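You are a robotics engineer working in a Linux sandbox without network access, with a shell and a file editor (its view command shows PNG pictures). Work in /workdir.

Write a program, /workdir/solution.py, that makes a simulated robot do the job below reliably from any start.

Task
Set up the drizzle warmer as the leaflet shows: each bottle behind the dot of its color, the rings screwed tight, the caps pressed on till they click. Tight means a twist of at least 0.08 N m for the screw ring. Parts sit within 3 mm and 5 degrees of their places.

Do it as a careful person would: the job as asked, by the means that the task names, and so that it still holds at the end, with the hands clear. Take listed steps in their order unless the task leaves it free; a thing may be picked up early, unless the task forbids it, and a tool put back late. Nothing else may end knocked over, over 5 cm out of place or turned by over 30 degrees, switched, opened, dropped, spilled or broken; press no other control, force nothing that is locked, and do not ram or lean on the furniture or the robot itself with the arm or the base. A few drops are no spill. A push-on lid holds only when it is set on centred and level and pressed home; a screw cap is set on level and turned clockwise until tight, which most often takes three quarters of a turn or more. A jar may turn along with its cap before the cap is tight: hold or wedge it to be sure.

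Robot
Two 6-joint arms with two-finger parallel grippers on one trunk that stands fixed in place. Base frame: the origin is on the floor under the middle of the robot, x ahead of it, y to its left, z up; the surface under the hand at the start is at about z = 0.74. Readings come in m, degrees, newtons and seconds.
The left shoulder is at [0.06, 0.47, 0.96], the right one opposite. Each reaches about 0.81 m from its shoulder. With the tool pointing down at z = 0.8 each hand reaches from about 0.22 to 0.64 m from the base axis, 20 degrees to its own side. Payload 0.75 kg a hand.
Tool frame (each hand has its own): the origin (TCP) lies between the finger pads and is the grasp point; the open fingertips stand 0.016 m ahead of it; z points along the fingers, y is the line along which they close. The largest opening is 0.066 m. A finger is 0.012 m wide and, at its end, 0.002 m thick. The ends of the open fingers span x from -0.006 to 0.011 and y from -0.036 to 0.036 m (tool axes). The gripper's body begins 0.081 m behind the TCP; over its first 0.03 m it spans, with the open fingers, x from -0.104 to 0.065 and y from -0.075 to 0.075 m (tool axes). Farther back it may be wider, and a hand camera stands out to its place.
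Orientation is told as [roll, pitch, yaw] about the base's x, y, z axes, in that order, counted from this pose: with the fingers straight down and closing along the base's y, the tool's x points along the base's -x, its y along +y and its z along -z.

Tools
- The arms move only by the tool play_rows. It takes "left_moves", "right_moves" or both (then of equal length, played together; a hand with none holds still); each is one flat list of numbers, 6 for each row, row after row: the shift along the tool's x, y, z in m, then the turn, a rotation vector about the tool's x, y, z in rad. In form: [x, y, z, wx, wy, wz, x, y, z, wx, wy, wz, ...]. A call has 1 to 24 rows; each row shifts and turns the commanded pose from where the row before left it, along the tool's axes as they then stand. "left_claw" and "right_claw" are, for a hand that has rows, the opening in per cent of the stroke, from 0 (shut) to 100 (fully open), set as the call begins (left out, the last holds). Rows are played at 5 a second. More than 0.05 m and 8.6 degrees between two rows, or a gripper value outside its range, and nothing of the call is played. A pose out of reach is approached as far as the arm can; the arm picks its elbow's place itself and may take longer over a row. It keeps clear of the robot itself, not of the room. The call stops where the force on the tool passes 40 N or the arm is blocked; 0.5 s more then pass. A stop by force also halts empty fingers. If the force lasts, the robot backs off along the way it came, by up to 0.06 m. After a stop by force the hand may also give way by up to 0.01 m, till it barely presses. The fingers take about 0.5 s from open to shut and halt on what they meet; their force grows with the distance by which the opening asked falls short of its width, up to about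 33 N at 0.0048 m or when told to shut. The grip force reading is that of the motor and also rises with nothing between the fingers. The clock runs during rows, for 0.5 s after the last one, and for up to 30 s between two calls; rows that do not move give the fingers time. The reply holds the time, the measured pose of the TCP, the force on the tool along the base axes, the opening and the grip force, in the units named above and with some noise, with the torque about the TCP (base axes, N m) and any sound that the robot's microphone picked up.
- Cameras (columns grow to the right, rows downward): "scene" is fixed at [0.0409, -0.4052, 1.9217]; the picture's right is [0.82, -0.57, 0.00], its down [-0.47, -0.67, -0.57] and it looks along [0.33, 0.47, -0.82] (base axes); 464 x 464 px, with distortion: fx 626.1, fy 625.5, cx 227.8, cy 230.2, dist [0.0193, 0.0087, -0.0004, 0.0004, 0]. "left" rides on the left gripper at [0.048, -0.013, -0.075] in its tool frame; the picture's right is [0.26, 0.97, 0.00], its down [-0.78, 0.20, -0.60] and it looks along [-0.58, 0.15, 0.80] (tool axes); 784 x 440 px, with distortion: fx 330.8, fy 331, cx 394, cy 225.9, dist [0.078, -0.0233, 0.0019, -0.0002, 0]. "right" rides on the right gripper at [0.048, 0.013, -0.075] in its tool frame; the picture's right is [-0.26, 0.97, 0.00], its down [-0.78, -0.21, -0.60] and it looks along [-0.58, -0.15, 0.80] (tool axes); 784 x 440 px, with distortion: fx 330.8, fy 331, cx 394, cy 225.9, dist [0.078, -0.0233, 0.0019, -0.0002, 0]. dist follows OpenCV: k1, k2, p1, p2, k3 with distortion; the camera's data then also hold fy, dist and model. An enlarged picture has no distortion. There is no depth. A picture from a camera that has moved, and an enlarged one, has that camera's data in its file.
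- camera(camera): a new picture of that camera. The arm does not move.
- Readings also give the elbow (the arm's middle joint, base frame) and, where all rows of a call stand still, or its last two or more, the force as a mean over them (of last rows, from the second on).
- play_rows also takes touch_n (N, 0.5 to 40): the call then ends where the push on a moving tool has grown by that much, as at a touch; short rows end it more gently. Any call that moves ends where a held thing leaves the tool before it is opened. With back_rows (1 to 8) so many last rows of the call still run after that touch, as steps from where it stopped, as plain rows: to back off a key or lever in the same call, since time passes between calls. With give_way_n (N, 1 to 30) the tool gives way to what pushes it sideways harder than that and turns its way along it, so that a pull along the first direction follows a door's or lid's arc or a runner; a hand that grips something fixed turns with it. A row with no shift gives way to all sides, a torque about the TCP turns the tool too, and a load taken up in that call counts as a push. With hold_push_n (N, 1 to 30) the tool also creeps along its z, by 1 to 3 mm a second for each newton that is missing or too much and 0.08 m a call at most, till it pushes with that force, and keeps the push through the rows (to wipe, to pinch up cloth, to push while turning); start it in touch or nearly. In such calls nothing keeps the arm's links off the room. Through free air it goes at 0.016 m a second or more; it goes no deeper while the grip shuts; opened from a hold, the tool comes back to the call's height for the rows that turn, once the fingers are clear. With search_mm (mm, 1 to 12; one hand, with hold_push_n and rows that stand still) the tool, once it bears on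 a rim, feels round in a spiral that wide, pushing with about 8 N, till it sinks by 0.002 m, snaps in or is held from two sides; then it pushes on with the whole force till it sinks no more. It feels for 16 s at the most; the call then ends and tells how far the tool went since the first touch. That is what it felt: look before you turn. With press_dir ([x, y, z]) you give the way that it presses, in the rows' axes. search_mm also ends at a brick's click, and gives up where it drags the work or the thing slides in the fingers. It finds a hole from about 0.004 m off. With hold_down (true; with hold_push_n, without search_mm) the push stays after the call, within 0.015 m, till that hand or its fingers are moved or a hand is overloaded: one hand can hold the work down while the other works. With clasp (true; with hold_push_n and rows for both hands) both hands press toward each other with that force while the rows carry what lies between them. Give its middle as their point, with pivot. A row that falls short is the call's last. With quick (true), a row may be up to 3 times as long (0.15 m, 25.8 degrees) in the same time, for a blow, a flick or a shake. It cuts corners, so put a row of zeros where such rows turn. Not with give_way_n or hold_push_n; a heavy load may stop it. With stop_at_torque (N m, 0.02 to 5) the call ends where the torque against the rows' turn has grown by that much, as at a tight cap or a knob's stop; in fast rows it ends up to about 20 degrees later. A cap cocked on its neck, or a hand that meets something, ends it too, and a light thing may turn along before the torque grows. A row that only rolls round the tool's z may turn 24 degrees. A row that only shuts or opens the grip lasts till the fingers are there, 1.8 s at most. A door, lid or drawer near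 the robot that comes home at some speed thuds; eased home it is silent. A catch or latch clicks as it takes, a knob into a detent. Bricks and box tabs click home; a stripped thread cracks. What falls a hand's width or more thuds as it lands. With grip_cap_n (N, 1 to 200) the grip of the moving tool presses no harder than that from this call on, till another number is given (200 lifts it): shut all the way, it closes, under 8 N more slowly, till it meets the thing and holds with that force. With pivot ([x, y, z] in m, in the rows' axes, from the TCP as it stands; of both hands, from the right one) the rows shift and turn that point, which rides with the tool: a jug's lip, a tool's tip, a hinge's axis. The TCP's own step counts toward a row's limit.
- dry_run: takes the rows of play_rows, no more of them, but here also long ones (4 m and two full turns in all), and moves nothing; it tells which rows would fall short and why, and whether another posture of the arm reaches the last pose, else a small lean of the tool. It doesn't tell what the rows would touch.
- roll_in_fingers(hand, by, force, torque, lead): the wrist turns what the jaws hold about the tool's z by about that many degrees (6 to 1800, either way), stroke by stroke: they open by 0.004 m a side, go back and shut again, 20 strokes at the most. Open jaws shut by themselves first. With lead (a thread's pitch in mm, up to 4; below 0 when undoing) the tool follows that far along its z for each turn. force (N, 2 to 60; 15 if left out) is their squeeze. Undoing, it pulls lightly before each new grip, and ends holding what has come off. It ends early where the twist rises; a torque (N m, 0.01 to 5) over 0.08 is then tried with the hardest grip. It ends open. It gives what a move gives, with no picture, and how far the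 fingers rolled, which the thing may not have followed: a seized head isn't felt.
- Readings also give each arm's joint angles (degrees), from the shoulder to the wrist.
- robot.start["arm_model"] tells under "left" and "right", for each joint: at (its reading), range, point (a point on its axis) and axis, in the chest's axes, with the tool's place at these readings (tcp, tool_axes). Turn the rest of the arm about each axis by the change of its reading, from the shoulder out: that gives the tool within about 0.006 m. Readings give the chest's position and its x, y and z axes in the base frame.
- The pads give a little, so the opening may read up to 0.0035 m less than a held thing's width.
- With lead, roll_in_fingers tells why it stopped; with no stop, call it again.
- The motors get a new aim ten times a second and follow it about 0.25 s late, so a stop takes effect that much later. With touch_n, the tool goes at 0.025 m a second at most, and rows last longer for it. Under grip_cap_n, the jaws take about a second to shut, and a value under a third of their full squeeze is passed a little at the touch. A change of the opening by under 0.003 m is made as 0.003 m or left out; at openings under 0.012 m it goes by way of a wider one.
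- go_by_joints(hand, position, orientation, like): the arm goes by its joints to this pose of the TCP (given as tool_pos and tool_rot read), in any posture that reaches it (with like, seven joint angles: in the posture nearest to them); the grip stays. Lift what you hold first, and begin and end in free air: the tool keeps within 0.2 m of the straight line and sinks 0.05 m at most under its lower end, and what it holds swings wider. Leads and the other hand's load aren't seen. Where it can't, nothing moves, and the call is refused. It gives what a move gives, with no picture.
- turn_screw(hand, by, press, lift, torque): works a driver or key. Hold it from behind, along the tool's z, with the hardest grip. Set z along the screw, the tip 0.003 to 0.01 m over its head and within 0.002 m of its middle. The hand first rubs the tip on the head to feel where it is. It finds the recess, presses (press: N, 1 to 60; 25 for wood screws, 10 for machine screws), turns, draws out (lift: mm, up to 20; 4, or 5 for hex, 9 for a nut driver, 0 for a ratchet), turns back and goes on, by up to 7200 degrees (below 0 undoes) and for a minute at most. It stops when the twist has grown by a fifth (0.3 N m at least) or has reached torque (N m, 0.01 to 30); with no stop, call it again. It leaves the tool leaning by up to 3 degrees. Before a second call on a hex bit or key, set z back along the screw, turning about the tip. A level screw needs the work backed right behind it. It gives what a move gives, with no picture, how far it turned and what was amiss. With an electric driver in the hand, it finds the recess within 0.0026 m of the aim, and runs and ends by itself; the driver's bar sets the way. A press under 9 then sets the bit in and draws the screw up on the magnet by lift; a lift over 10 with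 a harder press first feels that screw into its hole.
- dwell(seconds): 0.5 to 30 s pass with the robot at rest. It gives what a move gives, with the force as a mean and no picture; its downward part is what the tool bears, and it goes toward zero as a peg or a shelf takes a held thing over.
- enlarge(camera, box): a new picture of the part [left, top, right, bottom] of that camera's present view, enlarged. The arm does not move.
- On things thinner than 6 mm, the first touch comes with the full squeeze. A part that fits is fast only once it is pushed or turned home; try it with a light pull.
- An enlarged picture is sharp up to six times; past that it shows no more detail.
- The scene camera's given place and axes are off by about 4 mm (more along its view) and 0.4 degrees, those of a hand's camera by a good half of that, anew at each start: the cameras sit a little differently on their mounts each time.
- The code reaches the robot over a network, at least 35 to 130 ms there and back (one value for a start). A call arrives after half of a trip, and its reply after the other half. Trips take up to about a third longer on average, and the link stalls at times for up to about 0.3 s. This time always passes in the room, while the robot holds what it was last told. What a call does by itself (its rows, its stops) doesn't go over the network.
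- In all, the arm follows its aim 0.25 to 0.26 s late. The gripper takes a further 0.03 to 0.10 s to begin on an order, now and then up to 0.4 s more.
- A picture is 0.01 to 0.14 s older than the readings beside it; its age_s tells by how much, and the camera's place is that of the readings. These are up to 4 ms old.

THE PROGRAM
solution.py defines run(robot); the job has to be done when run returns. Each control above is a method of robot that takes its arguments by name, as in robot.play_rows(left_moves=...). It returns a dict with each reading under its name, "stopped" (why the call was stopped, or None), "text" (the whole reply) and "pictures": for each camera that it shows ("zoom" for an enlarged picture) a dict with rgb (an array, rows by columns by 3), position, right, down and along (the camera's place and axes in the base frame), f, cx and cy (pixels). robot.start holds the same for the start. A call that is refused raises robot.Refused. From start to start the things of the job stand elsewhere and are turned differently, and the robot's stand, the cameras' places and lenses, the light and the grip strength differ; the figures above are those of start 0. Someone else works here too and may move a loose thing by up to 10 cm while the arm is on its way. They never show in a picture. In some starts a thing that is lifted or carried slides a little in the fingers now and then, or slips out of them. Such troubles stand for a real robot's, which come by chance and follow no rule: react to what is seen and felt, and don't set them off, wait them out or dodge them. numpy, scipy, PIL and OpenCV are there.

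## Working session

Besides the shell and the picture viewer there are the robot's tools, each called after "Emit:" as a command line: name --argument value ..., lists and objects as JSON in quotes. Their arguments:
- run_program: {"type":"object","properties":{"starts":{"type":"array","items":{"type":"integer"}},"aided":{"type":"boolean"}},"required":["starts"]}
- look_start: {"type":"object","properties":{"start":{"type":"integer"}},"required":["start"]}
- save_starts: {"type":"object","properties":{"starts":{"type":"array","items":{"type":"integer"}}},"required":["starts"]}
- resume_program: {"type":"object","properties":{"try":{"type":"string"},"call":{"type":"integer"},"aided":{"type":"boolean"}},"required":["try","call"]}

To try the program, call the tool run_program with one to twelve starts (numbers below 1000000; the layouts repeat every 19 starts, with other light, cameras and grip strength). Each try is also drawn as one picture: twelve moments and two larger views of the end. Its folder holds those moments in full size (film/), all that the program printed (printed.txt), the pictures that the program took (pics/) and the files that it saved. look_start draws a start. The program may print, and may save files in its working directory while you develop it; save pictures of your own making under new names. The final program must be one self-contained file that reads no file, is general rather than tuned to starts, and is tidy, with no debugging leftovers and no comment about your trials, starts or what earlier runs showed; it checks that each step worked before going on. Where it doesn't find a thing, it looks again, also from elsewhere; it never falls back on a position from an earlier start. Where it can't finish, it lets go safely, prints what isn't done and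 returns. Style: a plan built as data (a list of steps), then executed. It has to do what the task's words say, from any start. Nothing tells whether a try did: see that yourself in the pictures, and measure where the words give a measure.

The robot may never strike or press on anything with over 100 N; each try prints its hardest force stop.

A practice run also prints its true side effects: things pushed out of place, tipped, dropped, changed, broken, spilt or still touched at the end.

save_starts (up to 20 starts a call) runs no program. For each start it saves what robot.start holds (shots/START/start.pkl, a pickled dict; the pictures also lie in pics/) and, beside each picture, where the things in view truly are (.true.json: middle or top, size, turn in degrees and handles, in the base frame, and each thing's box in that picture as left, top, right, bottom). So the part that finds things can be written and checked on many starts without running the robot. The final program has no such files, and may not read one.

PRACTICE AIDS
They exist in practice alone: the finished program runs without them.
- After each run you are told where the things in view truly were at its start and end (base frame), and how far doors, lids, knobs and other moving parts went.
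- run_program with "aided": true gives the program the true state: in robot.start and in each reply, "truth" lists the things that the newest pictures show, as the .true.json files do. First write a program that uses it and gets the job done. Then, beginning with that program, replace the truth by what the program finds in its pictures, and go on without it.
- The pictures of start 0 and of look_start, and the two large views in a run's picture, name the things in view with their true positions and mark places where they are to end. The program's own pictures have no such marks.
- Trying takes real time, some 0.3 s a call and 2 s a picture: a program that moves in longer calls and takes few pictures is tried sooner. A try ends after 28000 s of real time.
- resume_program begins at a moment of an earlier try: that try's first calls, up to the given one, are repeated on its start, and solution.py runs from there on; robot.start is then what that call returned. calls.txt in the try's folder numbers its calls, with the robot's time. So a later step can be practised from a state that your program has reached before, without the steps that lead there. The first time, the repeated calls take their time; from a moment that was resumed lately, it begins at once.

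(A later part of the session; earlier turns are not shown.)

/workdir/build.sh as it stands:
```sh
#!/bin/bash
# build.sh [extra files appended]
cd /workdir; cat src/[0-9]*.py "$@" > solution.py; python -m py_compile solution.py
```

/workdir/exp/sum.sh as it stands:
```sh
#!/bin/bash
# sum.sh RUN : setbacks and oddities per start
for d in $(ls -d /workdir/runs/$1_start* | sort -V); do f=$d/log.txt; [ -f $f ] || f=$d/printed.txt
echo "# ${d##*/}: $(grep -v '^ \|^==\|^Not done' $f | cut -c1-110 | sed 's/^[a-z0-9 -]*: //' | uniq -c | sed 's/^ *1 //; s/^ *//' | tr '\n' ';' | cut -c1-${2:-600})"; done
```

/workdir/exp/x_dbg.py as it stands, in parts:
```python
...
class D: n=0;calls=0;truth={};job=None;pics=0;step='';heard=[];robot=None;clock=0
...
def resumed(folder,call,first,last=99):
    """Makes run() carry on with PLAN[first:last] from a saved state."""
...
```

```bash
cd /workdir && cut -c1-150 runs/066_start116/log.txt | grep -v sightings | head -30; cat > exp/x_r.py <<'EOF'
D.more=400;D.keep=True
resumed('065_start129',2262,20,21)
EOF
./build.sh exp/x_dbg.py exp/x_r.py
```

```text
== 2 liner into the well call 150 t 0 cpu 1 mem 105
    find liner [(0.26, 0)]
  inspect liner [ 619.0  171.9  781.2] True [ 617.9  174.4  779.4] lean 0
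== 3 cover onto the liner call 165 t 201 cpu 4 mem 214
  take cover left [ 356.4  218.6  746.5] lean 0 pitch 15 * cost 4.8 -> seat call 165
    f25 take cover sup 0.91 sh 0.79 d [-0.5 -0.2 -0.2] [ 0.0  0.0 -0.0]
    took 17.3 off [ 0.3  0.0 -0.1]
    f26 check_hold cover sup 0.74 sh 0.46 d [ 0.4  0.1 -0.3] [ 0.2 -0.1  0.0]
    f27 sight warmer sup 0.73 sh 0.09 d [ 0.9 -0.2  0.0] [ 0.0  0.0  0.1]
    tip_in [ 0.6  0.0 -3.5] [-0.2 -0.1 -0.1] F [ 29.5 -16.6  -3.5]
    lower miss [-0.9  0.2 -4.2] F [ 22.3 -12.9   1.1]
    f28 check_hold cover sup 0.75 sh 0.46 d [-0.6  0.2  0.3] [ 0.6  1.0  0.0]
    f29 leave_in_well cover sup 0.94 sh 0.77 d [ 0.5 -0.2  0.5] [ 0.1 -0.0  0.0]
calls 204 clock 241.4 real 47
```

Emit:
resume_program --try "065_start129" --call 2262 --aided true

```text
start 129: the program ran to its end; ended at 3011 s after 116 calls; force stops 0; side effects: none; picture: runs/067_start129/film.png
truly, at the start (base frame, m): drizzle warmer middle [0.62, 0.199, 0.765], turned -80.0 degrees; warmer liner middle [0.477, 0.127, 0.763], turned -80.0 degrees; warmer cover middle [0.386, 0.117, 0.746], turned -90.0 degrees; pink candy bottle middle [0.494, 0.369, 0.795], turned -79.0 degrees; piping nozzle middle [0.572, -0.194, 0.756], turned 138.0 degrees; white candy bottle middle [0.342, 0.339, 0.795], turned -23.0 degrees; piping nozzle middle [0.586, -0.04, 0.756], turned -52.0 degrees; chocolate bottle middle [0.494, 0.519, 0.795], turned -119.0 degrees; piping nozzle middle [0.394, -0.032, 0.756], turned 96.0 degrees; blue candy bottle middle [0.36, 0.478, 0.795], turned -52.0 degrees; piping nozzle middle [0.363, -0.21, 0.756], turned 8.0 degrees; candy thermometer middle [0.688, 0.469, 0.749], turned 65.0 degrees; screw ring middle [0.371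, -0.1, 0.747], turned -68.0 degrees; tip cap middle [0.456, -0.112, 0.749], turned -89.0 degrees; screw ring middle [0.455, -0.059, 0.747], turned -97.0 degrees; tip cap middle [0.498, -0.208, 0.749], turned -101.0 degrees
truly, at the end (base frame, m): drizzle warmer middle [0.619, 0.199, 0.765], turned -81.0 degrees; warmer liner middle [0.632, 0.202, 0.779], turned -81.0 degrees; warmer cover middle [0.632, 0.202, 0.8], turned -81.0 degrees; pink candy bottle middle [0.618, 0.285, 0.815], turned -81.0 degrees; piping nozzle middle [0.637, 0.174, 0.878], turned -171.0 degrees; white candy bottle middle [0.628, 0.229, 0.815], turned 9.0 degrees; piping nozzle middle [0.647, 0.119, 0.878], turned -51.0 degrees; chocolate bottle middle [0.637, 0.174, 0.815], turned -171.0 degrees; piping nozzle middle [0.617, 0.285, 0.878], turned 134.0 degrees; blue candy bottle middle [0.646, 0.119, 0.815], turned -171.0 degrees; piping nozzle middle [0.628, 0.229, 0.878], turned 33.0 degrees; candy thermometer middle [0.688, 0.469, 0.749], turned 65.0 degrees; screw ring middle [0.618, 0.285, 0.86], turned -43.0 degrees; tip cap middle [0.628, 0.229, 0.896], turned -35.0 degrees; screw ring middle [0.628, 0.229, 0.86], turned -113.0 degrees; tip cap middle [0.617, 0.285, 0.896], turned -33.0 degrees
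```

```bash
cd /workdir; cut -c1-170 runs/067_start129/log.txt | grep -v 'look_over \(bottle\|nozzle\|ring\)'
```

```text
== 20 cap pressed onto bottle 4 call 2262 t 0 cpu 3 mem 105
  take cap right [ 643.3 -199.9  746.7] lean 90 pitch -0 * cost 18.4 -> [344.0 -27.0 747.0] call 2262
    f140 take cap sup 0.79 sh 1.00 d [-0.7 -0.4  0.3] [ 0.0  0.0 -0.8]
    took 18.2 off [-1.2  0.0 -1.3]
    f141 check_hold cap sup 0.93 sh 0.47 d [ 0.1  0.3 -0.3] [-0.3  0.1 -0.0]
  take cap left [348.8 -18.7 747.0] lean 90 pitch -38  cost 10.1 -> seat call 2305
    f142 take cap sup 0.57 sh 1.00 d [ 2.2  3.1 -0.2] [-0.0 -0.0  1.1]
    opening 25.6
cap pressed onto bottle 4: the cap is not where it was
== 20 cap pressed onto bottle 4 call 2314 t 2942 cpu 5 mem 136
    find cap [(0.58, 90)]
    find cap []
  inspect cap [348.8 -18.7 747.0] True [349.6 -19.1 746.0] lean 90
  take cap left [349.6 -19.1 746.0] lean 90 pitch -45  cost 12.3 -> seat call 2329
    f143 take cap sup 0.80 sh 1.00 d [ 0.5  1.1 -0.4] [-0.0  0.0  0.9]
    took 12.6 off [-0.1  0.0  0.0]
    f144 check_hold cap sup 0.82 sh 0.76 d [-0.2 -0.1  1.2] [-0.6 -1.1  0.0]
    f145 sight_top spout sup 0.72 sh 0.60 d [ 0.4  1.1  0.1] [ 0.0  0.0  0.0]
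    set_on [ 0.7  0.9 -4.5] F [ 1.2 -1.8  3.7]
      step [-1.1 -1.6 -2.9] [-0.1  0.2 -0.4] over [-0.8 -4.6 -3.1] [ 1.7 -2.7  5.1]
      step [-1.5 -0.3 -2.7] [ 0.1  0.3  0.0] over [ 0.3 -4.8 -0.3] [ 0.0  0.7  6.7]
      step [-2.3  0.3 -2.8] [ 0.2  0.6  0.1] over [ 2.1 -5.1  2.7] [ 2.6 -1.4  7.3]
      step [-2.4 -0.1 -2.2] [ 0.1  1.0  0.2] over [ 3.7 -4.9  5.0] [ 0.5 -0.7  7.7]
      step [-1.7  0.1 -2.1] [ 0.1  0.7  0.4] over [ 4.6 -4.9  8.0] [ 3.1 -1.9  8.5]
      step [-1.4 -0.5 -2.0] [ 0.2  0.6  0.1] over [ 5.5 -4.4 10.9] [ 0.3  0.6  9.5]
      step [-1.6 -0.5 -2.3] [ 0.4  0.7 -0.1] over [ 6.6 -4.0 14.2] [ 8.2 -5.8 12.9]
      step [-1.3 -0.6 -2.3] [ 0.2  0.5 -0.1] over [ 7.4 -3.6 17.2] [-7.6  7.2 11.5]
      step [-1.4 -0.4 -2.2] [ 0.3  0.6 -0.2] over [ 8.3 -3.4 20.1] [ 9.3 -6.2 15.4]
      step [-1.2  0.3 -1.8] [ 0.0  0.6  0.3] over [ 9.1 -3.7 22.7] [-5.9  5.3 14.7]
      step [-1.1 -0.0 -1.8] [ 0.2  0.5 -0.0] over [ 9.8 -3.6 25.7] [-5.9  6.0 15.7]
      step [-0.8 -0.1 -1.7] [ 0.3  0.4 -0.3] over [10.2 -3.5 28.7] [  0.2   0.9  18.5]
      step [-1.4  0.7 -1.7] [ 0.3  0.7 -0.1] over [11.3 -4.2 31.6] [ 2.8 -2.6 20.0]
    ! 2375 left  heard: snap
      step [-1.5  0.4 -1.1] [ 0.2  0.6  0.2] over [12.3 -4.3 34.0] [-1.9  3.5 19.6]
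    pressed True [-1.5  0.4 -1.1] over [12.3 -4.3 34.0] [-1.9  3.5 19.6]
calls 2378 clock 3010.8 real 127
```

```bash
cd /workdir && ./build.sh exp/x_dbg.py && rm -rf tmp/src_run068 && cp -r src tmp/src_run068 && df -h /workdir | tail -1 && du -sh runs
```

```text
/dev/vda        252G   11G   72G  13% /
8.5G	runs
```

Emit:
run_program --starts '[135,136,138,140,141,142,144,146,147,148,149,154]'

```text
start 135: the program ran to its end; ended at 788 s after 691 calls; force stops 0; side effects: none; picture: runs/068_start135/film.png
truly, at the start (base frame, m): drizzle warmer middle [0.611, 0.174, 0.765], turned -103.0 degrees; warmer liner middle [0.474, 0.207, 0.763], turned -93.0 degrees; warmer cover middle [0.361, 0.216, 0.746], turned -84.0 degrees; pink candy bottle middle [0.512, 0.404, 0.795], turned -82.0 degrees; piping nozzle middle [0.544, -0.175, 0.756], turned 97.0 degrees; white candy bottle middle [0.416, 0.409, 0.795], turned -77.0 degrees; piping nozzle middle [0.329, -0.038, 0.756], turned 142.0 degrees; chocolate bottle middle [0.457, 0.471, 0.795], turned -85.0 degrees; piping nozzle middle [0.443, 0.052, 0.756], turned -176.0 degrees; blue candy bottle middle [0.337, 0.392, 0.795], turned -88.0 degrees; piping nozzle middle [0.652, -0.077, 0.756], turned -81.0 degrees; candy thermometer middle [0.43, 0.535, 0.749], turned -72.0 degrees; screw ring middle [0.357, 0.022, 0.747], turned -79.0 degrees; tip cap middle [0.486, -0.209, 0.749], turned -74.0 degrees; screw ring middle [0.414, -0.035, 0.747], turned -79.0 degrees; tip cap middle [0.448, -0.17, 0.749], turned -90.0 degrees
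truly, at the end (base frame, m): drizzle warmer middle [0.609, 0.176, 0.765], turned -103.0 degrees; warmer liner middle [0.631, 0.173, 0.811], turned -106.0 degrees; warmer cover middle [0.361, 0.216, 0.746], turned -84.0 degrees; pink candy bottle middle [0.512, 0.404, 0.795], turned -82.0 degrees; piping nozzle middle [0.544, -0.175, 0.756], turned 97.0 degrees; white candy bottle middle [0.416, 0.409, 0.795], turned -77.0 degrees; piping nozzle middle [0.329, -0.038, 0.756], turned 142.0 degrees; chocolate bottle middle [0.457, 0.471, 0.795], turned -85.0 degrees; piping nozzle middle [0.443, 0.052, 0.756], turned -176.0 degrees; blue candy bottle middle [0.337, 0.392, 0.795], turned -88.0 degrees; piping nozzle middle [0.652, -0.077, 0.756], turned -81.0 degrees; candy thermometer middle [0.43, 0.535, 0.749], turned -72.0 degrees; screw ring middle [0.357, 0.022, 0.747], turned -79.0 degrees; tip cap middle [0.486, -0.209, 0.749], turned -74.0 degrees; screw ring middle [0.414, -0.035, 0.747], turned -79.0 degrees; tip cap middle [0.448, -0.17, 0.749], turned -90.0 degrees
Not done: liner into the well; cover onto the liner; parts behind the bottles to the front; bottle behind dot 1; bottle behind dot 2; bottle behind do

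start 136: the program ran to its end; ended at 2069 s after 1664 calls; force stops 1, the hardest at 40 N; side effects: none; picture: runs/068_start136/film.png
truly, at the start (base frame, m): drizzle warmer middle [0.504, 0.161, 0.765], turned -87.0 degrees; warmer liner middle [0.34, 0.18, 0.763], turned -90.0 degrees; warmer cover middle [0.258, 0.206, 0.746], turned -89.0 degrees; pink candy bottle middle [0.363, 0.337, 0.795], turned -97.0 degrees; piping nozzle middle [0.623, -0.107, 0.756], turned -135.0 degrees; white candy bottle middle [0.369, 0.402, 0.795], turned -102.0 degrees; piping nozzle middle [0.556, -0.162, 0.756], turned 92.0 degrees; chocolate bottle middle [0.265, 0.396, 0.795], turned -123.0 degrees; piping nozzle middle [0.263, -0.194, 0.756], turned 126.0 degrees; blue candy bottle middle [0.288, 0.514, 0.795], turned -74.0 degrees; piping nozzle middle [0.308, 0.019, 0.756], turned -26.0 degrees; candy thermometer middle [0.498, 0.51, 0.749], turned 142.0 degrees; screw ring middle [0.266, -0.106, 0.747], turned -88.0 degrees; tip cap middle [0.36, -0.108, 0.749], turned -81.0 degrees; screw ring middle [0.315, -0.045, 0.747], turned -79.0 degrees; tip cap middle [0.461, -0.049, 0.749], turned -82.0 degrees
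truly, at the end (base frame, m): drizzle warmer middle [0.504, 0.161, 0.765], turned -87.0 degrees; warmer liner middle [0.518, 0.161, 0.779], turned -87.0 degrees; warmer cover middle [0.518, 0.161, 0.8], turned 92.0 degrees; pink candy bottle middle [0.287, 0.008, 0.758], turned -152.0 degrees; piping nozzle middle [0.52, 0.077, 0.878], turned -81.0 degrees; white candy bottle middle [0.517, 0.189, 0.815], turned -87.0 degrees; piping nozzle middle [0.519, 0.133, 0.878], turned 151.0 degrees; chocolate bottle middle [0.519, 0.133, 0.815], turned -177.0 degrees; piping nozzle middle [0.392, 0.119, 0.748], turned 180.0 degrees; blue candy bottle middle [0.521, 0.077, 0.815], turned -85.0 degrees; piping nozzle middle [0.326, -0.061, 0.749], turned 80.0 degrees; candy thermometer middle [0.498, 0.51, 0.749], turned 142.0 degrees; screw ring middle [0.519, 0.133, 0.86], turned -29.0 degrees; tip cap middle [0.36, -0.108, 0.749], turned -81.0 degrees; screw ring middle [0.32, -0.047, 0.757], turned -176.0 degrees; tip cap middle [0.461, -0.049, 0.749], turned -82.0 degrees
Not done: ring screwed tight on bottle 1; ring screwed tight on bottle 2; cap pressed onto bottle 1; cap pressed onto bottle 2; cap pressed onto bottl

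start 138: the program ran to its end; ended at 1792 s after 1526 calls; force stops 0; side effects: none; picture: runs/068_start138/film.png
truly, at the start (base frame, m): drizzle warmer middle [0.487, 0.26, 0.765], turned -92.0 degrees; warmer liner middle [0.367, 0.147, 0.763], turned -95.0 degrees; warmer cover middle [0.266, 0.261, 0.746], turned 82.0 degrees; pink candy bottle middle [0.378, 0.404, 0.795], turned -94.0 degrees; piping nozzle middle [0.239, -0.107, 0.756], turned 166.0 degrees; white candy bottle middle [0.28, 0.46, 0.795], turned -88.0 degrees; piping nozzle middle [0.291, 0.018, 0.756], turned 103.0 degrees; chocolate bottle middle [0.432, 0.557, 0.795], turned 120.0 degrees; piping nozzle middle [0.522, 0.054, 0.756], turned -11.0 degrees; blue candy bottle middle [0.407, 0.469, 0.795], turned -74.0 degrees; piping nozzle middle [0.383, -0.148, 0.756], turned -151.0 degrees; candy thermometer middle [0.275, 0.6, 0.749], turned 44.0 degrees; screw ring middle [0.259, 0.078, 0.747], turned -65.0 degrees; tip cap middle [0.243, -0.066, 0.749], turned -86.0 degrees; screw ring middle [0.3, -0.047, 0.747], turned -62.0 degrees; tip cap middle [0.437, -0.167, 0.749], turned -112.0 degrees
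truly, at the end (base frame, m): drizzle warmer middle [0.486, 0.261, 0.765], turned -92.0 degrees; warmer liner middle [0.5, 0.26, 0.779], turned -93.0 degrees; warmer cover middle [0.5, 0.259, 0.8], turned 87.0 degrees; pink candy bottle middle [0.504, 0.343, 0.815], turned -93.0 degrees; piping nozzle middle [0.495, 0.176, 0.878], turned 141.0 degrees; white candy bottle middle [0.502, 0.287, 0.815], turned -93.0 degrees; piping nozzle middle [0.504, 0.343, 0.878], turned 143.0 degrees; chocolate bottle middle [0.499, 0.231, 0.815], turned 87.0 degrees; piping nozzle middle [0.501, 0.287, 0.878], turned 24.0 degrees; blue candy bottle middle [0.495, 0.176, 0.815], turned -92.0 degrees; piping nozzle middle [0.5, 0.231, 0.878], turned -130.0 degrees; candy thermometer middle [0.494, 0.125, 0.796], turned 139.0 degrees; screw ring middle [0.504, 0.343, 0.86], turned -69.0 degrees; tip cap middle [0.504, 0.343, 0.896], turned 78.0 degrees; screw ring middle [0.502, 0.287, 0.86], turned -40.0 degrees; tip cap middle [0.501, 0.287, 0.896], turned -114.0 degrees
The warmer is set up.

start 140: the program ran to its end; ended at 2027 s after 1598 calls; force stops 0; side effects: none; picture: runs/068_start140/film.png
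truly, at the start (base frame, m): drizzle warmer middle [0.54, 0.228, 0.765], turned -93.0 degrees; warmer liner middle [0.42, 0.244, 0.763], turned -88.0 degrees; warmer cover middle [0.345, 0.2, 0.746], turned -91.0 degrees; pink candy bottle middle [0.431, 0.395, 0.795], turned -81.0 degrees; piping nozzle middle [0.377, -0.007, 0.756], turned -100.0 degrees; white candy bottle middle [0.336, 0.379, 0.795], turned -60.0 degrees; piping nozzle middle [0.371, 0.044, 0.756], turned 75.0 degrees; chocolate bottle middle [0.414, 0.488, 0.795], turned 103.0 degrees; piping nozzle middle [0.634, -0.168, 0.756], turned 123.0 degrees; blue candy bottle middle [0.327, 0.443, 0.795], turned -73.0 degrees; piping nozzle middle [0.524, -0.03, 0.756], turned 15.0 degrees; candy thermometer middle [0.521, 0.508, 0.749], turned -53.0 degrees; screw ring middle [0.332, -0.093, 0.747], turned -75.0 degrees; tip cap middle [0.35, -0.186, 0.747], turned -54.0 degrees; screw ring middle [0.463, 0.017, 0.747], turned -115.0 degrees; tip cap middle [0.515, -0.089, 0.747], turned -96.0 degrees
truly, at the end (base frame, m): drizzle warmer middle [0.54, 0.228, 0.765], turned -93.0 degrees; warmer liner middle [0.553, 0.227, 0.779], turned -93.0 degrees; warmer cover middle [0.553, 0.227, 0.8], turned -93.0 degrees; pink candy bottle middle [0.558, 0.311, 0.815], turned -93.0 degrees; piping nozzle middle [0.555, 0.255, 0.878], turned -63.0 degrees; white candy bottle middle [0.555, 0.255, 0.815], turned -92.0 degrees; piping nozzle middle [0.557, 0.311, 0.878], turned 113.0 degrees; chocolate bottle middle [0.552, 0.199, 0.815], turned 87.0 degrees; piping nozzle middle [0.549, 0.144, 0.878], turned 148.0 degrees; blue candy bottle middle [0.549, 0.144, 0.815], turned -92.0 degrees; piping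 nozzle middle [0.552, 0.198, 0.878], turned 27.0 degrees; candy thermometer middle [0.548, 0.093, 0.796], turned 117.0 degrees; screw ring middle [0.555, 0.255, 0.86], turned -82.0 degrees; tip cap middle [0.555, 0.255, 0.896], turned -132.0 degrees; screw ring middle [0.558, 0.311, 0.86], turned -100.0 degrees; tip cap middle [0.549, 0.144, 0.896], turned -2.0 degrees
The warmer is set up.

start 141: the program ran to its end; ended at 1575 s after 1346 calls; force stops 0; side effects: none; picture: runs/068_start141/film.png
truly, at the start (base frame, m): drizzle warmer middle [0.508, 0.318, 0.765], turned -95.0 degrees; warmer liner middle [0.374, 0.33, 0.763], turned -85.0 degrees; warmer cover middle [0.264, 0.279, 0.746], turned -89.0 degrees; pink candy bottle middle [0.377, 0.487, 0.795], turned -80.0 degrees; piping nozzle middle [0.557, -0.104, 0.756], turned 70.0 degrees; white candy bottle middle [0.266, 0.456, 0.795], turned -109.0 degrees; piping nozzle middle [0.224, -0.003, 0.756], turned 29.0 degrees; chocolate bottle middle [0.487, 0.594, 0.795], turned -85.0 degrees; piping nozzle middle [0.479, 0.099, 0.756], turned -25.0 degrees; blue candy bottle middle [0.383, 0.63, 0.795], turned -111.0 degrees; piping nozzle middle [0.291, -0.1, 0.756], turned 84.0 degrees; candy thermometer middle [0.276, 0.62, 0.749], turned 122.0 degrees; screw ring middle [0.387, 0.075, 0.747], turned -87.0 degrees; tip cap middle [0.312, -0.032, 0.749], turned -53.0 degrees; screw ring middle [0.29, 0.028, 0.747], turned -95.0 degrees; tip cap middle [0.247, 0.066, 0.749], turned -120.0 degrees
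truly, at the end (base frame, m): drizzle warmer middle [0.507, 0.319, 0.765], turned -95.0 degrees; warmer liner middle [0.521, 0.318, 0.779], turned -96.0 degrees; warmer cover middle [0.521, 0.318, 0.8], turned -96.0 degrees; pink candy bottle middle [0.529, 0.401, 0.815], turned -96.0 degrees; piping nozzle middle [0.513, 0.235, 0.878], turned 140.0 degrees; white candy bottle middle [0.523, 0.345, 0.815], turned -96.0 degrees; piping nozzle middle [0.523, 0.345, 0.878], turned 171.0 degrees; chocolate bottle middle [0.518, 0.29, 0.815], turned -96.0 degrees; piping nozzle middle [0.529, 0.401, 0.878], turned 4.0 degrees; blue candy bottle middle [0.513, 0.235, 0.815], turned 174.0 degrees; piping nozzle middle [0.518, 0.289, 0.878], turned 144.0 degrees; candy thermometer middle [0.508, 0.182, 0.796], turned 91.0 degrees; screw ring middle [0.523, 0.345, 0.86], turned -80.0 degrees; tip cap middle [0.529, 0.401, 0.896], turned 7.0 degrees; screw ring middle [0.529, 0.401, 0.86], turned -74.0 degrees; tip cap middle [0.523, 0.345, 0.896], turned -125.0 degrees
The warmer is set up.

start 142: the program ran to its end; ended at 1768 s after 1393 calls; force stops 2, the hardest at 78 N; side effects: none; picture: runs/068_start142/film.png
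truly, at the start (base frame, m): drizzle warmer middle [0.484, 0.18, 0.765], turned -90.0 degrees; warmer liner middle [0.367, 0.212, 0.763], turned -86.0 degrees; warmer cover middle [0.268, 0.123, 0.746], turned -82.0 degrees; pink candy bottle middle [0.377, 0.392, 0.795], turned -57.0 degrees; piping nozzle middle [0.41, -0.013, 0.756], turned -67.0 degrees; white candy bottle middle [0.272, 0.381, 0.795], turned -73.0 degrees; piping nozzle middle [0.563, -0.152, 0.756], turned -102.0 degrees; chocolate bottle middle [0.464, 0.508, 0.795], turned -90.0 degrees; piping nozzle middle [0.235, -0.112, 0.756], turned -177.0 degrees; blue candy bottle middle [0.334, 0.499, 0.795], turned -56.0 degrees; piping nozzle middle [0.234, -0.186, 0.756], turned 100.0 degrees; candy thermometer middle [0.579, 0.326, 0.749], turned 132.0 degrees; screw ring middle [0.287, -0.039, 0.747], turned -18.0 degrees; tip cap middle [0.334, -0.034, 0.749], turned -117.0 degrees; screw ring middle [0.346, -0.083, 0.747], turned -95.0 degrees; tip cap middle [0.378, -0.206, 0.749], turned -86.0 degrees
truly, at the end (base frame, m): drizzle warmer middle [0.482, 0.181, 0.765], turned -90.0 degrees; warmer liner middle [0.495, 0.181, 0.779], turned -90.0 degrees; warmer cover middle [0.532, 0.208, 0.848], turned -69.0 degrees; pink candy bottle middle [0.5, 0.267, 0.807], turned -73.0 degrees; piping nozzle middle [0.509, 0.318, 0.843], turned -36.0 degrees; white candy bottle middle [0.531, 0.246, 0.856], turned -63.0 degrees; piping nozzle middle [0.498, 0.09, 0.878], turned -53.0 degrees; chocolate bottle middle [0.494, 0.165, 0.794], turned -86.0 degrees; piping nozzle middle [0.486, 0.225, 0.814], turned 89.0 degrees; blue candy bottle middle [0.498, 0.09, 0.815], turned -88.0 degrees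; piping nozzle middle [0.555, 0.284, 0.901], turned 7.0 degrees; candy thermometer middle [0.579, 0.326, 0.749], turned 132.0 degrees; screw ring middle [0.548, 0.273, 0.888], turned -27.0 degrees; tip cap middle [0.512, 0.332, 0.853], turned -53.0 degrees; screw ring middle [0.489, 0.208, 0.808], turned -123.0 degrees; tip cap middle [0.484, 0.241, 0.819], turned -19.0 degrees
Not done: cap pressed onto bottle 4; thermometer into its hole

start 144: the program ran to its end; ended at 1980 s after 1646 calls; force stops 1, the hardest at 40 N; side effects: none; picture: runs/068_start144/film.png
truly, at the start (base frame, m): drizzle warmer middle [0.563, 0.254, 0.765], turned -83.0 degrees; warmer liner middle [0.432, 0.181, 0.763], turned -87.0 degrees; warmer cover middle [0.33, 0.239, 0.746], turned -90.0 degrees; pink candy bottle middle [0.399, 0.369, 0.795], turned -109.0 degrees; piping nozzle middle [0.3, 0.071, 0.756], turned -21.0 degrees; white candy bottle middle [0.313, 0.413, 0.795], turned -116.0 degrees; piping nozzle middle [0.553, 0.054, 0.756], turned 115.0 degrees; chocolate bottle middle [0.411, 0.529, 0.795], turned -117.0 degrees; piping nozzle middle [0.432, -0.147, 0.756], turned -127.0 degrees; blue candy bottle middle [0.457, 0.624, 0.795], turned -37.0 degrees; piping nozzle middle [0.616, -0.014, 0.756], turned 125.0 degrees; candy thermometer middle [0.333, 0.618, 0.749], turned -59.0 degrees; screw ring middle [0.426, 0.029, 0.747], turned -83.0 degrees; tip cap middle [0.464, -0.032, 0.749], turned -93.0 degrees; screw ring middle [0.293, 0.016, 0.747], turned -61.0 degrees; tip cap middle [0.339, 0.028, 0.749], turned -89.0 degrees
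truly, at the end (base frame, m): drizzle warmer middle [0.561, 0.255, 0.765], turned -83.0 degrees; warmer liner middle [0.574, 0.256, 0.779], turned -83.0 degrees; warmer cover middle [0.574, 0.255, 0.8], turned -83.0 degrees; pink candy bottle middle [0.564, 0.338, 0.815], turned -83.0 degrees; piping nozzle middle [0.565, 0.338, 0.878], turned -8.0 degrees; white candy bottle middle [0.571, 0.283, 0.815], turned -82.0 degrees; piping nozzle middle [0.578, 0.227, 0.878], turned 151.0 degrees; chocolate bottle middle [0.578, 0.227, 0.815], turned -173.0 degrees; piping nozzle middle [0.571, 0.283, 0.878], turned -64.0 degrees; blue candy bottle middle [0.583, 0.171, 0.815], turned -171.0 degrees; piping nozzle middle [0.584, 0.17, 0.878], turned -142.0 degrees; candy thermometer middle [0.591, 0.123, 0.796], turned 126.0 degrees; screw ring middle [0.578, 0.227, 0.86], turned -86.0 degrees; tip cap middle [0.571, 0.283, 0.896], turned -63.0 degrees; screw ring middle [0.571, 0.283, 0.86], turned -75.0 degrees; tip cap middle [0.565, 0.338, 0.896], turned -44.0 degrees
The warmer is set up.

start 146: the program ran to its end; ended at 2043 s after 1700 calls; force stops 0; side effects: none; picture: runs/068_start146/film.png
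truly, at the start (base frame, m): drizzle warmer middle [0.569, 0.2, 0.765], turned -92.0 degrees; warmer liner middle [0.465, 0.18, 0.763], turned -90.0 degrees; warmer cover middle [0.384, 0.17, 0.746], turned -92.0 degrees; pink candy bottle middle [0.462, 0.403, 0.795], turned 103.0 degrees; piping nozzle middle [0.391, -0.042, 0.756], turned 44.0 degrees; white candy bottle middle [0.415, 0.343, 0.795], turned -92.0 degrees; piping nozzle middle [0.469, -0.205, 0.756], turned 65.0 degrees; chocolate bottle middle [0.578, 0.501, 0.795], turned -114.0 degrees; piping nozzle middle [0.372, -0.213, 0.756], turned -7.0 degrees; blue candy bottle middle [0.349, 0.392, 0.795], turned -53.0 degrees; piping nozzle middle [0.686, 0.148, 0.756], turned -72.0 degrees; candy thermometer middle [0.676, 0.449, 0.749], turned 91.0 degrees; screw ring middle [0.508, 0.011, 0.747], turned -79.0 degrees; tip cap middle [0.468, -0.112, 0.749], turned -125.0 degrees; screw ring middle [0.411, -0.1, 0.747], turned -85.0 degrees; tip cap middle [0.449, -0.145, 0.749], turned -97.0 degrees
truly, at the end (base frame, m): drizzle warmer middle [0.568, 0.201, 0.765], turned -92.0 degrees; warmer liner middle [0.582, 0.2, 0.779], turned -93.0 degrees; warmer cover middle [0.582, 0.2, 0.8], turned 87.0 degrees; pink candy bottle middle [0.586, 0.284, 0.815], turned 88.0 degrees; piping nozzle middle [0.585, 0.284, 0.878], turned 75.0 degrees; white candy bottle middle [0.583, 0.228, 0.815], turned -93.0 degrees; piping nozzle middle [0.581, 0.172, 0.878], turned 86.0 degrees; chocolate bottle middle [0.581, 0.172, 0.815], turned 178.0 degrees; piping nozzle middle [0.579, 0.117, 0.878], turned -2.0 degrees; blue candy bottle middle [0.579, 0.116, 0.815], turned -90.0 degrees; piping nozzle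 middle [0.583, 0.227, 0.878], turned -56.0 degrees; candy thermometer middle [0.576, 0.065, 0.796], turned 20.0 degrees; screw ring middle [0.581, 0.172, 0.86], turned 170.0 degrees; tip cap middle [0.583, 0.227, 0.896], turned -74.0 degrees; screw ring middle [0.586, 0.284, 0.86], turned -68.0 degrees; tip cap middle [0.585, 0.284, 0.896], turned -39.0 degrees
The warmer is set up.

start 147: the program ran to its end; ended at 1793 s after 1512 calls; force stops 0; side effects: none; picture: runs/068_start147/film.png
truly, at the start (base frame, m): drizzle warmer middle [0.471, 0.181, 0.765], turned -92.0 degrees; warmer liner middle [0.365, 0.082, 0.763], turned -88.0 degrees; warmer cover middle [0.276, 0.181, 0.746], turned -82.0 degrees; pink candy bottle middle [0.378, 0.404, 0.795], turned -99.0 degrees; piping nozzle middle [0.589, -0.204, 0.756], turned 5.0 degrees; white candy bottle middle [0.281, 0.348, 0.795], turned -88.0 degrees; piping nozzle middle [0.301, -0.001, 0.756], turned -71.0 degrees; chocolate bottle middle [0.5, 0.515, 0.795], turned -103.0 degrees; piping nozzle middle [0.573, 0.106, 0.756], turned 102.0 degrees; blue candy bottle middle [0.295, 0.493, 0.795], turned -87.0 degrees; piping nozzle middle [0.599, 0.244, 0.756], turned 168.0 degrees; candy thermometer middle [0.582, 0.382, 0.749], turned -173.0 degrees; screw ring middle [0.271, -0.066, 0.747], turned -71.0 degrees; tip cap middle [0.265, -0.147, 0.749], turned -128.0 degrees; screw ring middle [0.352, -0.11, 0.747], turned -121.0 degrees; tip cap middle [0.298, -0.112, 0.747], turned 1.0 degrees
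truly, at the end (base frame, m): drizzle warmer middle [0.471, 0.18, 0.765], turned -92.0 degrees; warmer liner middle [0.485, 0.179, 0.779], turned -92.0 degrees; warmer cover middle [0.486, 0.179, 0.8], turned -92.0 degrees; pink candy bottle middle [0.488, 0.263, 0.815], turned -92.0 degrees; piping nozzle middle [0.483, 0.094, 0.878], turned 58.0 degrees; white candy bottle middle [0.486, 0.207, 0.815], turned -91.0 degrees; piping nozzle middle [0.487, 0.207, 0.878], turned -31.0 degrees; chocolate bottle middle [0.485, 0.151, 0.815], turned 178.0 degrees; piping nozzle middle [0.489, 0.262, 0.878], turned -95.0 degrees; blue candy bottle middle [0.483, 0.094, 0.815], turned -91.0 degrees; piping nozzle middle [0.485, 0.152, 0.878], turned 116.0 degrees; candy thermometer middle [0.48, 0.045, 0.796], turned 87.0 degrees; screw ring middle [0.488, 0.263, 0.86], turned 24.0 degrees; tip cap middle [0.489, 0.262, 0.896], turned -54.0 degrees; screw ring middle [0.485, 0.151, 0.86], turned -140.0 degrees; tip cap middle [0.483, 0.094, 0.896], turned -53.0 degrees
The warmer is set up.

start 148: the program ran to its end; ended at 2746 s after 2142 calls; force stops 0; side effects: none; picture: runs/068_start148/film.png
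truly, at the start (base frame, m): drizzle warmer middle [0.62, 0.199, 0.765], turned -80.0 degrees; warmer liner middle [0.477, 0.127, 0.763], turned -80.0 degrees; warmer cover middle [0.386, 0.117, 0.746], turned -90.0 degrees; pink candy bottle middle [0.494, 0.369, 0.795], turned -79.0 degrees; piping nozzle middle [0.572, -0.194, 0.756], turned 138.0 degrees; white candy bottle middle [0.342, 0.339, 0.795], turned -23.0 degrees; piping nozzle middle [0.586, -0.04, 0.756], turned -52.0 degrees; chocolate bottle middle [0.494, 0.519, 0.795], turned -119.0 degrees; piping nozzle middle [0.394, -0.032, 0.756], turned 96.0 degrees; blue candy bottle middle [0.36, 0.478, 0.795], turned -52.0 degrees; piping nozzle middle [0.363, -0.21, 0.756], turned 8.0 degrees; candy thermometer middle [0.688, 0.469, 0.749], turned 65.0 degrees; screw ring middle [0.371, -0.1, 0.747], turned -68.0 degrees; tip cap middle [0.456, -0.112, 0.749], turned -89.0 degrees; screw ring middle [0.455, -0.059, 0.747], turned -97.0 degrees; tip cap middle [0.498, -0.208, 0.749], turned -101.0 degrees
truly, at the end (base frame, m): drizzle warmer middle [0.619, 0.199, 0.765], turned -81.0 degrees; warmer liner middle [0.633, 0.2, 0.779], turned -81.0 degrees; warmer cover middle [0.633, 0.2, 0.8], turned -81.0 degrees; pink candy bottle middle [0.62, 0.283, 0.815], turned -81.0 degrees; piping nozzle middle [0.637, 0.173, 0.878], turned -171.0 degrees; white candy bottle middle [0.629, 0.228, 0.815], turned 9.0 degrees; piping nozzle middle [0.646, 0.116, 0.878], turned -51.0 degrees; chocolate bottle middle [0.638, 0.173, 0.815], turned -171.0 degrees; piping nozzle middle [0.621, 0.283, 0.878], turned 113.0 degrees; blue candy bottle middle [0.646, 0.117, 0.815], turned -168.0 degrees; piping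 nozzle middle [0.629, 0.228, 0.878], turned 69.0 degrees; candy thermometer middle [0.654, 0.068, 0.796], turned 70.0 degrees; screw ring middle [0.62, 0.283, 0.86], turned -51.0 degrees; tip cap middle [0.629, 0.228, 0.896], turned -35.0 degrees; screw ring middle [0.629, 0.228, 0.86], turned -113.0 degrees; tip cap middle [0.621, 0.283, 0.896], turned -36.0 degrees
The warmer is set up.

start 149: the program ran to its end; ended at 1870 s after 1492 calls; force stops 0; side effects: none; picture: runs/068_start149/film.png
truly, at the start (base frame, m): drizzle warmer middle [0.484, 0.28, 0.765], turned -90.0 degrees; warmer liner middle [0.369, 0.257, 0.763], turned -93.0 degrees; warmer cover middle [0.277, 0.242, 0.746], turned 95.0 degrees; pink candy bottle middle [0.357, 0.491, 0.795], turned -105.0 degrees; piping nozzle middle [0.57, 0.069, 0.756], turned 22.0 degrees; white candy bottle middle [0.256, 0.434, 0.795], turned -66.0 degrees; piping nozzle middle [0.581, 0.262, 0.756], turned -151.0 degrees; chocolate bottle middle [0.425, 0.604, 0.795], turned -87.0 degrees; piping nozzle middle [0.286, -0.089, 0.756], turned 142.0 degrees; blue candy bottle middle [0.35, 0.602, 0.795], turned -113.0 degrees; piping nozzle middle [0.617, -0.027, 0.756], turned -96.0 degrees; candy thermometer middle [0.354, 0.436, 0.749], turned 92.0 degrees; screw ring middle [0.278, 0.02, 0.747], turned -97.0 degrees; tip cap middle [0.396, -0.113, 0.749], turned -110.0 degrees; screw ring middle [0.426, 0.063, 0.747], turned -81.0 degrees; tip cap middle [0.448, -0.089, 0.747], turned -123.0 degrees
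truly, at the end (base frame, m): drizzle warmer middle [0.483, 0.281, 0.765], turned -90.0 degrees; warmer liner middle [0.496, 0.28, 0.779], turned -90.0 degrees; warmer cover middle [0.496, 0.281, 0.8], turned 89.0 degrees; pink candy bottle middle [0.497, 0.364, 0.815], turned -90.0 degrees; piping nozzle middle [0.497, 0.253, 0.878], turned 27.0 degrees; white candy bottle middle [0.497, 0.308, 0.815], turned -90.0 degrees; piping nozzle middle [0.497, 0.365, 0.878], turned 6.0 degrees; chocolate bottle middle [0.496, 0.253, 0.815], turned -90.0 degrees; piping nozzle middle [0.496, 0.308, 0.878], turned -148.0 degrees; blue candy bottle middle [0.495, 0.197, 0.815], turned -180.0 degrees; piping nozzle middle [0.495, 0.196, 0.878], turned -85.0 degrees; candy thermometer middle [0.496, 0.145, 0.796], turned 112.0 degrees; screw ring middle [0.497, 0.364, 0.86], turned -93.0 degrees; tip cap middle [0.497, 0.365, 0.896], turned -81.0 degrees; screw ring middle [0.497, 0.308, 0.86], turned -75.0 degrees; tip cap middle [0.495, 0.196, 0.896], turned -105.0 degrees
The warmer is set up.

start 154: the program ran to its end; ended at 2724 s after 2045 calls; force stops 0; side effects: none; picture: runs/068_start154/film.png
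truly, at the start (base frame, m): drizzle warmer middle [0.611, 0.173, 0.765], turned -103.0 degrees; warmer liner middle [0.474, 0.207, 0.763], turned -93.0 degrees; warmer cover middle [0.361, 0.216, 0.746], turned -84.0 degrees; pink candy bottle middle [0.512, 0.404, 0.795], turned -82.0 degrees; piping nozzle middle [0.544, -0.175, 0.756], turned 97.0 degrees; white candy bottle middle [0.416, 0.409, 0.795], turned -77.0 degrees; piping nozzle middle [0.329, -0.038, 0.756], turned 142.0 degrees; chocolate bottle middle [0.457, 0.471, 0.795], turned -85.0 degrees; piping nozzle middle [0.443, 0.052, 0.756], turned -176.0 degrees; blue candy bottle middle [0.338, 0.392, 0.795], turned -88.0 degrees; piping nozzle middle [0.652, -0.077, 0.756], turned -81.0 degrees; candy thermometer middle [0.43, 0.535, 0.749], turned -72.0 degrees; screw ring middle [0.357, 0.022, 0.747], turned -79.0 degrees; tip cap middle [0.486, -0.209, 0.749], turned -74.0 degrees; screw ring middle [0.414, -0.035, 0.747], turned -79.0 degrees; tip cap middle [0.448, -0.17, 0.749], turned -90.0 degrees
truly, at the end (base frame, m): drizzle warmer middle [0.603, 0.179, 0.765], turned -103.0 degrees; warmer liner middle [0.616, 0.175, 0.779], turned -103.0 degrees; warmer cover middle [0.616, 0.175, 0.8], turned -103.0 degrees; pink candy bottle middle [0.635, 0.257, 0.815], turned -102.0 degrees; piping nozzle middle [0.61, 0.148, 0.878], turned 167.0 degrees; white candy bottle middle [0.621, 0.202, 0.815], turned -100.0 degrees; piping nozzle middle [0.62, 0.201, 0.878], turned 170.0 degrees; chocolate bottle middle [0.61, 0.148, 0.815], turned -102.0 degrees; piping nozzle middle [0.635, 0.257, 0.878], turned -152.0 degrees; blue candy bottle middle [0.598, 0.093, 0.815], turned 167.0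 degrees; piping nozzle middle [0.598, 0.093, 0.878], turned -77.0 degrees; candy thermometer middle [0.586, 0.045, 0.796], turned 107.0 degrees; screw ring middle [0.635, 0.257, 0.86], turned -62.0 degrees; tip cap middle [0.62, 0.201, 0.896], turned 11.0 degrees; screw ring middle [0.598, 0.093, 0.86], turned -58.0 degrees; tip cap middle [0.635, 0.257, 0.896], turned -20.0 degrees
The warmer is set up.
```

```bash
cd /workdir; bash exp/sum.sh 068 900; echo; grep -n -A200 '^== 20' runs/068_start142/log.txt | grep -v 'look_over \(bottle\|nozzle\|ring\)' | cut -c1-170 | head -90
```

```text
# 068_start135: the liner slipped out of the fingers;5 a liner is nowhere to be seen;calls 691 clock 788.2 real 1213;
# 068_start136: the top of bottle 1 is not where it was;the top of bottle 2 is not where it was;the ring is not where it was;the top of bottle 1 is not where it was;the top of bottle 2 is not where it was;the top of bottle 1 is not where it was;the ring is not where it was;the top of bottle 1 is not where it was;the ring is not where it was;the top of bottle 1 is not where it was;the ring is not where it was;the top of bottle 1 is not where it was;the ring is not where it was;calls 1664 clock 2068.9 real 2399;
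# 068_start138: The warmer is set up.;calls 1526 clock 1791.6 real 2652;
# 068_start140: the nozzle is not where it was;The warmer is set up.;calls 1598 clock 2026.8 real 2666;
# 068_start141: The warmer is set up.;calls 1346 clock 1575.1 real 2585;
# 068_start142: the left arm has met something: stopped (left hand): the force on the tool passed i;5 the left arm finds no free way;calls 1393 clock 1767.5 real 2527;
# 068_start144: the liner cannot be made out between the fingers;The warmer is set up.;calls 1646 clock 1979.9 real 2788;
# 068_start146: The warmer is set up.;calls 1700 clock 2043.0 real 3012;
# 068_start147: the liner is not where it was;The warmer is set up.;calls 1512 clock 1793.3 real 2737;
# 068_start148: The warmer is set up.;calls 2142 clock 2746.2 real 4739;
# 068_start149: The warmer is set up.;calls 1492 clock 1869.6 real 2636;
# 068_start154: the liner slipped out of the fingers;the fingers did not close on the ring;The warmer is set up.;calls 2045 clock 2724.2 real 4051;

244:== 20 cap pressed onto bottle 4 call 1279 t 1631 cpu 90 mem 262
245-  take cap right [ 504.1 -105.2  747.1] lean 90 pitch 52  cost 11.1 -> [ 340.0   30.0  740.0] call 1279
246-    f120 take cap sup 0.84 sh 1.00 d [ 0.8 -0.1 -0.2] [ 0.0  0.0  0.6]
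247-    took 13.0 off [-0.7  0.0 -0.2]
248-    f121 check_hold cap sup 0.91 sh 0.74 d [ 0.1  0.4 -0.7] [ 0.4  0.1 -0.0]
249-  take cap left [ 340.0   30.0  749.5] lean 0 pitch 7  cost 0.5 -> seat call 1310
250-    f122 take cap sup 0.74 sh 1.00 d [-0.4  1.2 -0.0] [ 0.0  0.0  0.0]
251-    took 12.6 off [ 0.1  0.0 -0.3]
252-    f123 check_hold cap sup 0.79 sh 0.68 d [ 0.4 -0.0 -0.2] [-0.6 -1.4  0.0]
253-    f124 sight_top spout sup 0.61 sh 0.76 d [ 1.7  0.4  0.1] [ 0.0  0.0  0.0]
254-    settle left [-0.2  0.4 -0.5]
255-    set_on [ 0.3 -0.1 -4.9] F [-2.0  1.7  2.7]
256-    pressed False [ 0.2  0.2  8.8] over [ 5.5 -0.0 20.1] [-7.1  7.5 17.4]
263-    f131 look_over cap sup 0.56 sh 1.00 d [-0.6 -0.6  0.9] [-1.1  0.6  0.0]
264-    yaw 2.6 of -90.0
265-    ! 1372 left stopped (left hand): the force on the tool passed its limit at 46 N (the readings are from
266-    ! 1373 left stopped (left hand): the force on the tool passed its limit at 78 N (the readings are from
267-cap pressed onto bottle 4: the left arm has met something: stopped (left hand): the force on the tool passed its limit at 78 N (the readings are from after the stop);
268:== 20 cap pressed onto bottle 4 call 1376 t 1745 cpu 95 mem 268
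269-cap pressed onto bottle 4: the left arm finds no free way
270:== 20 cap pressed onto bottle 4 call 1379 t 1749 cpu 96 mem 208
271-cap pressed onto bottle 4: the left arm finds no free way
272:== 20 cap pressed onto bottle 4 call 1382 t 1753 cpu 96 mem 208
273-cap pressed onto bottle 4: the left arm finds no free way
274:== 20 cap pressed onto bottle 4 call 1385 t 1757 cpu 97 mem 208
275-cap pressed onto bottle 4: the left arm finds no free way
276:== 20 cap pressed onto bottle 4 call 1388 t 1761 cpu 97 mem 208
277-cap pressed onto bottle 4: the left arm finds no free way
278-Not done: cap pressed onto bottle 4; thermometer into its hole
279-calls 1393 clock 1767.5 real 2527
```

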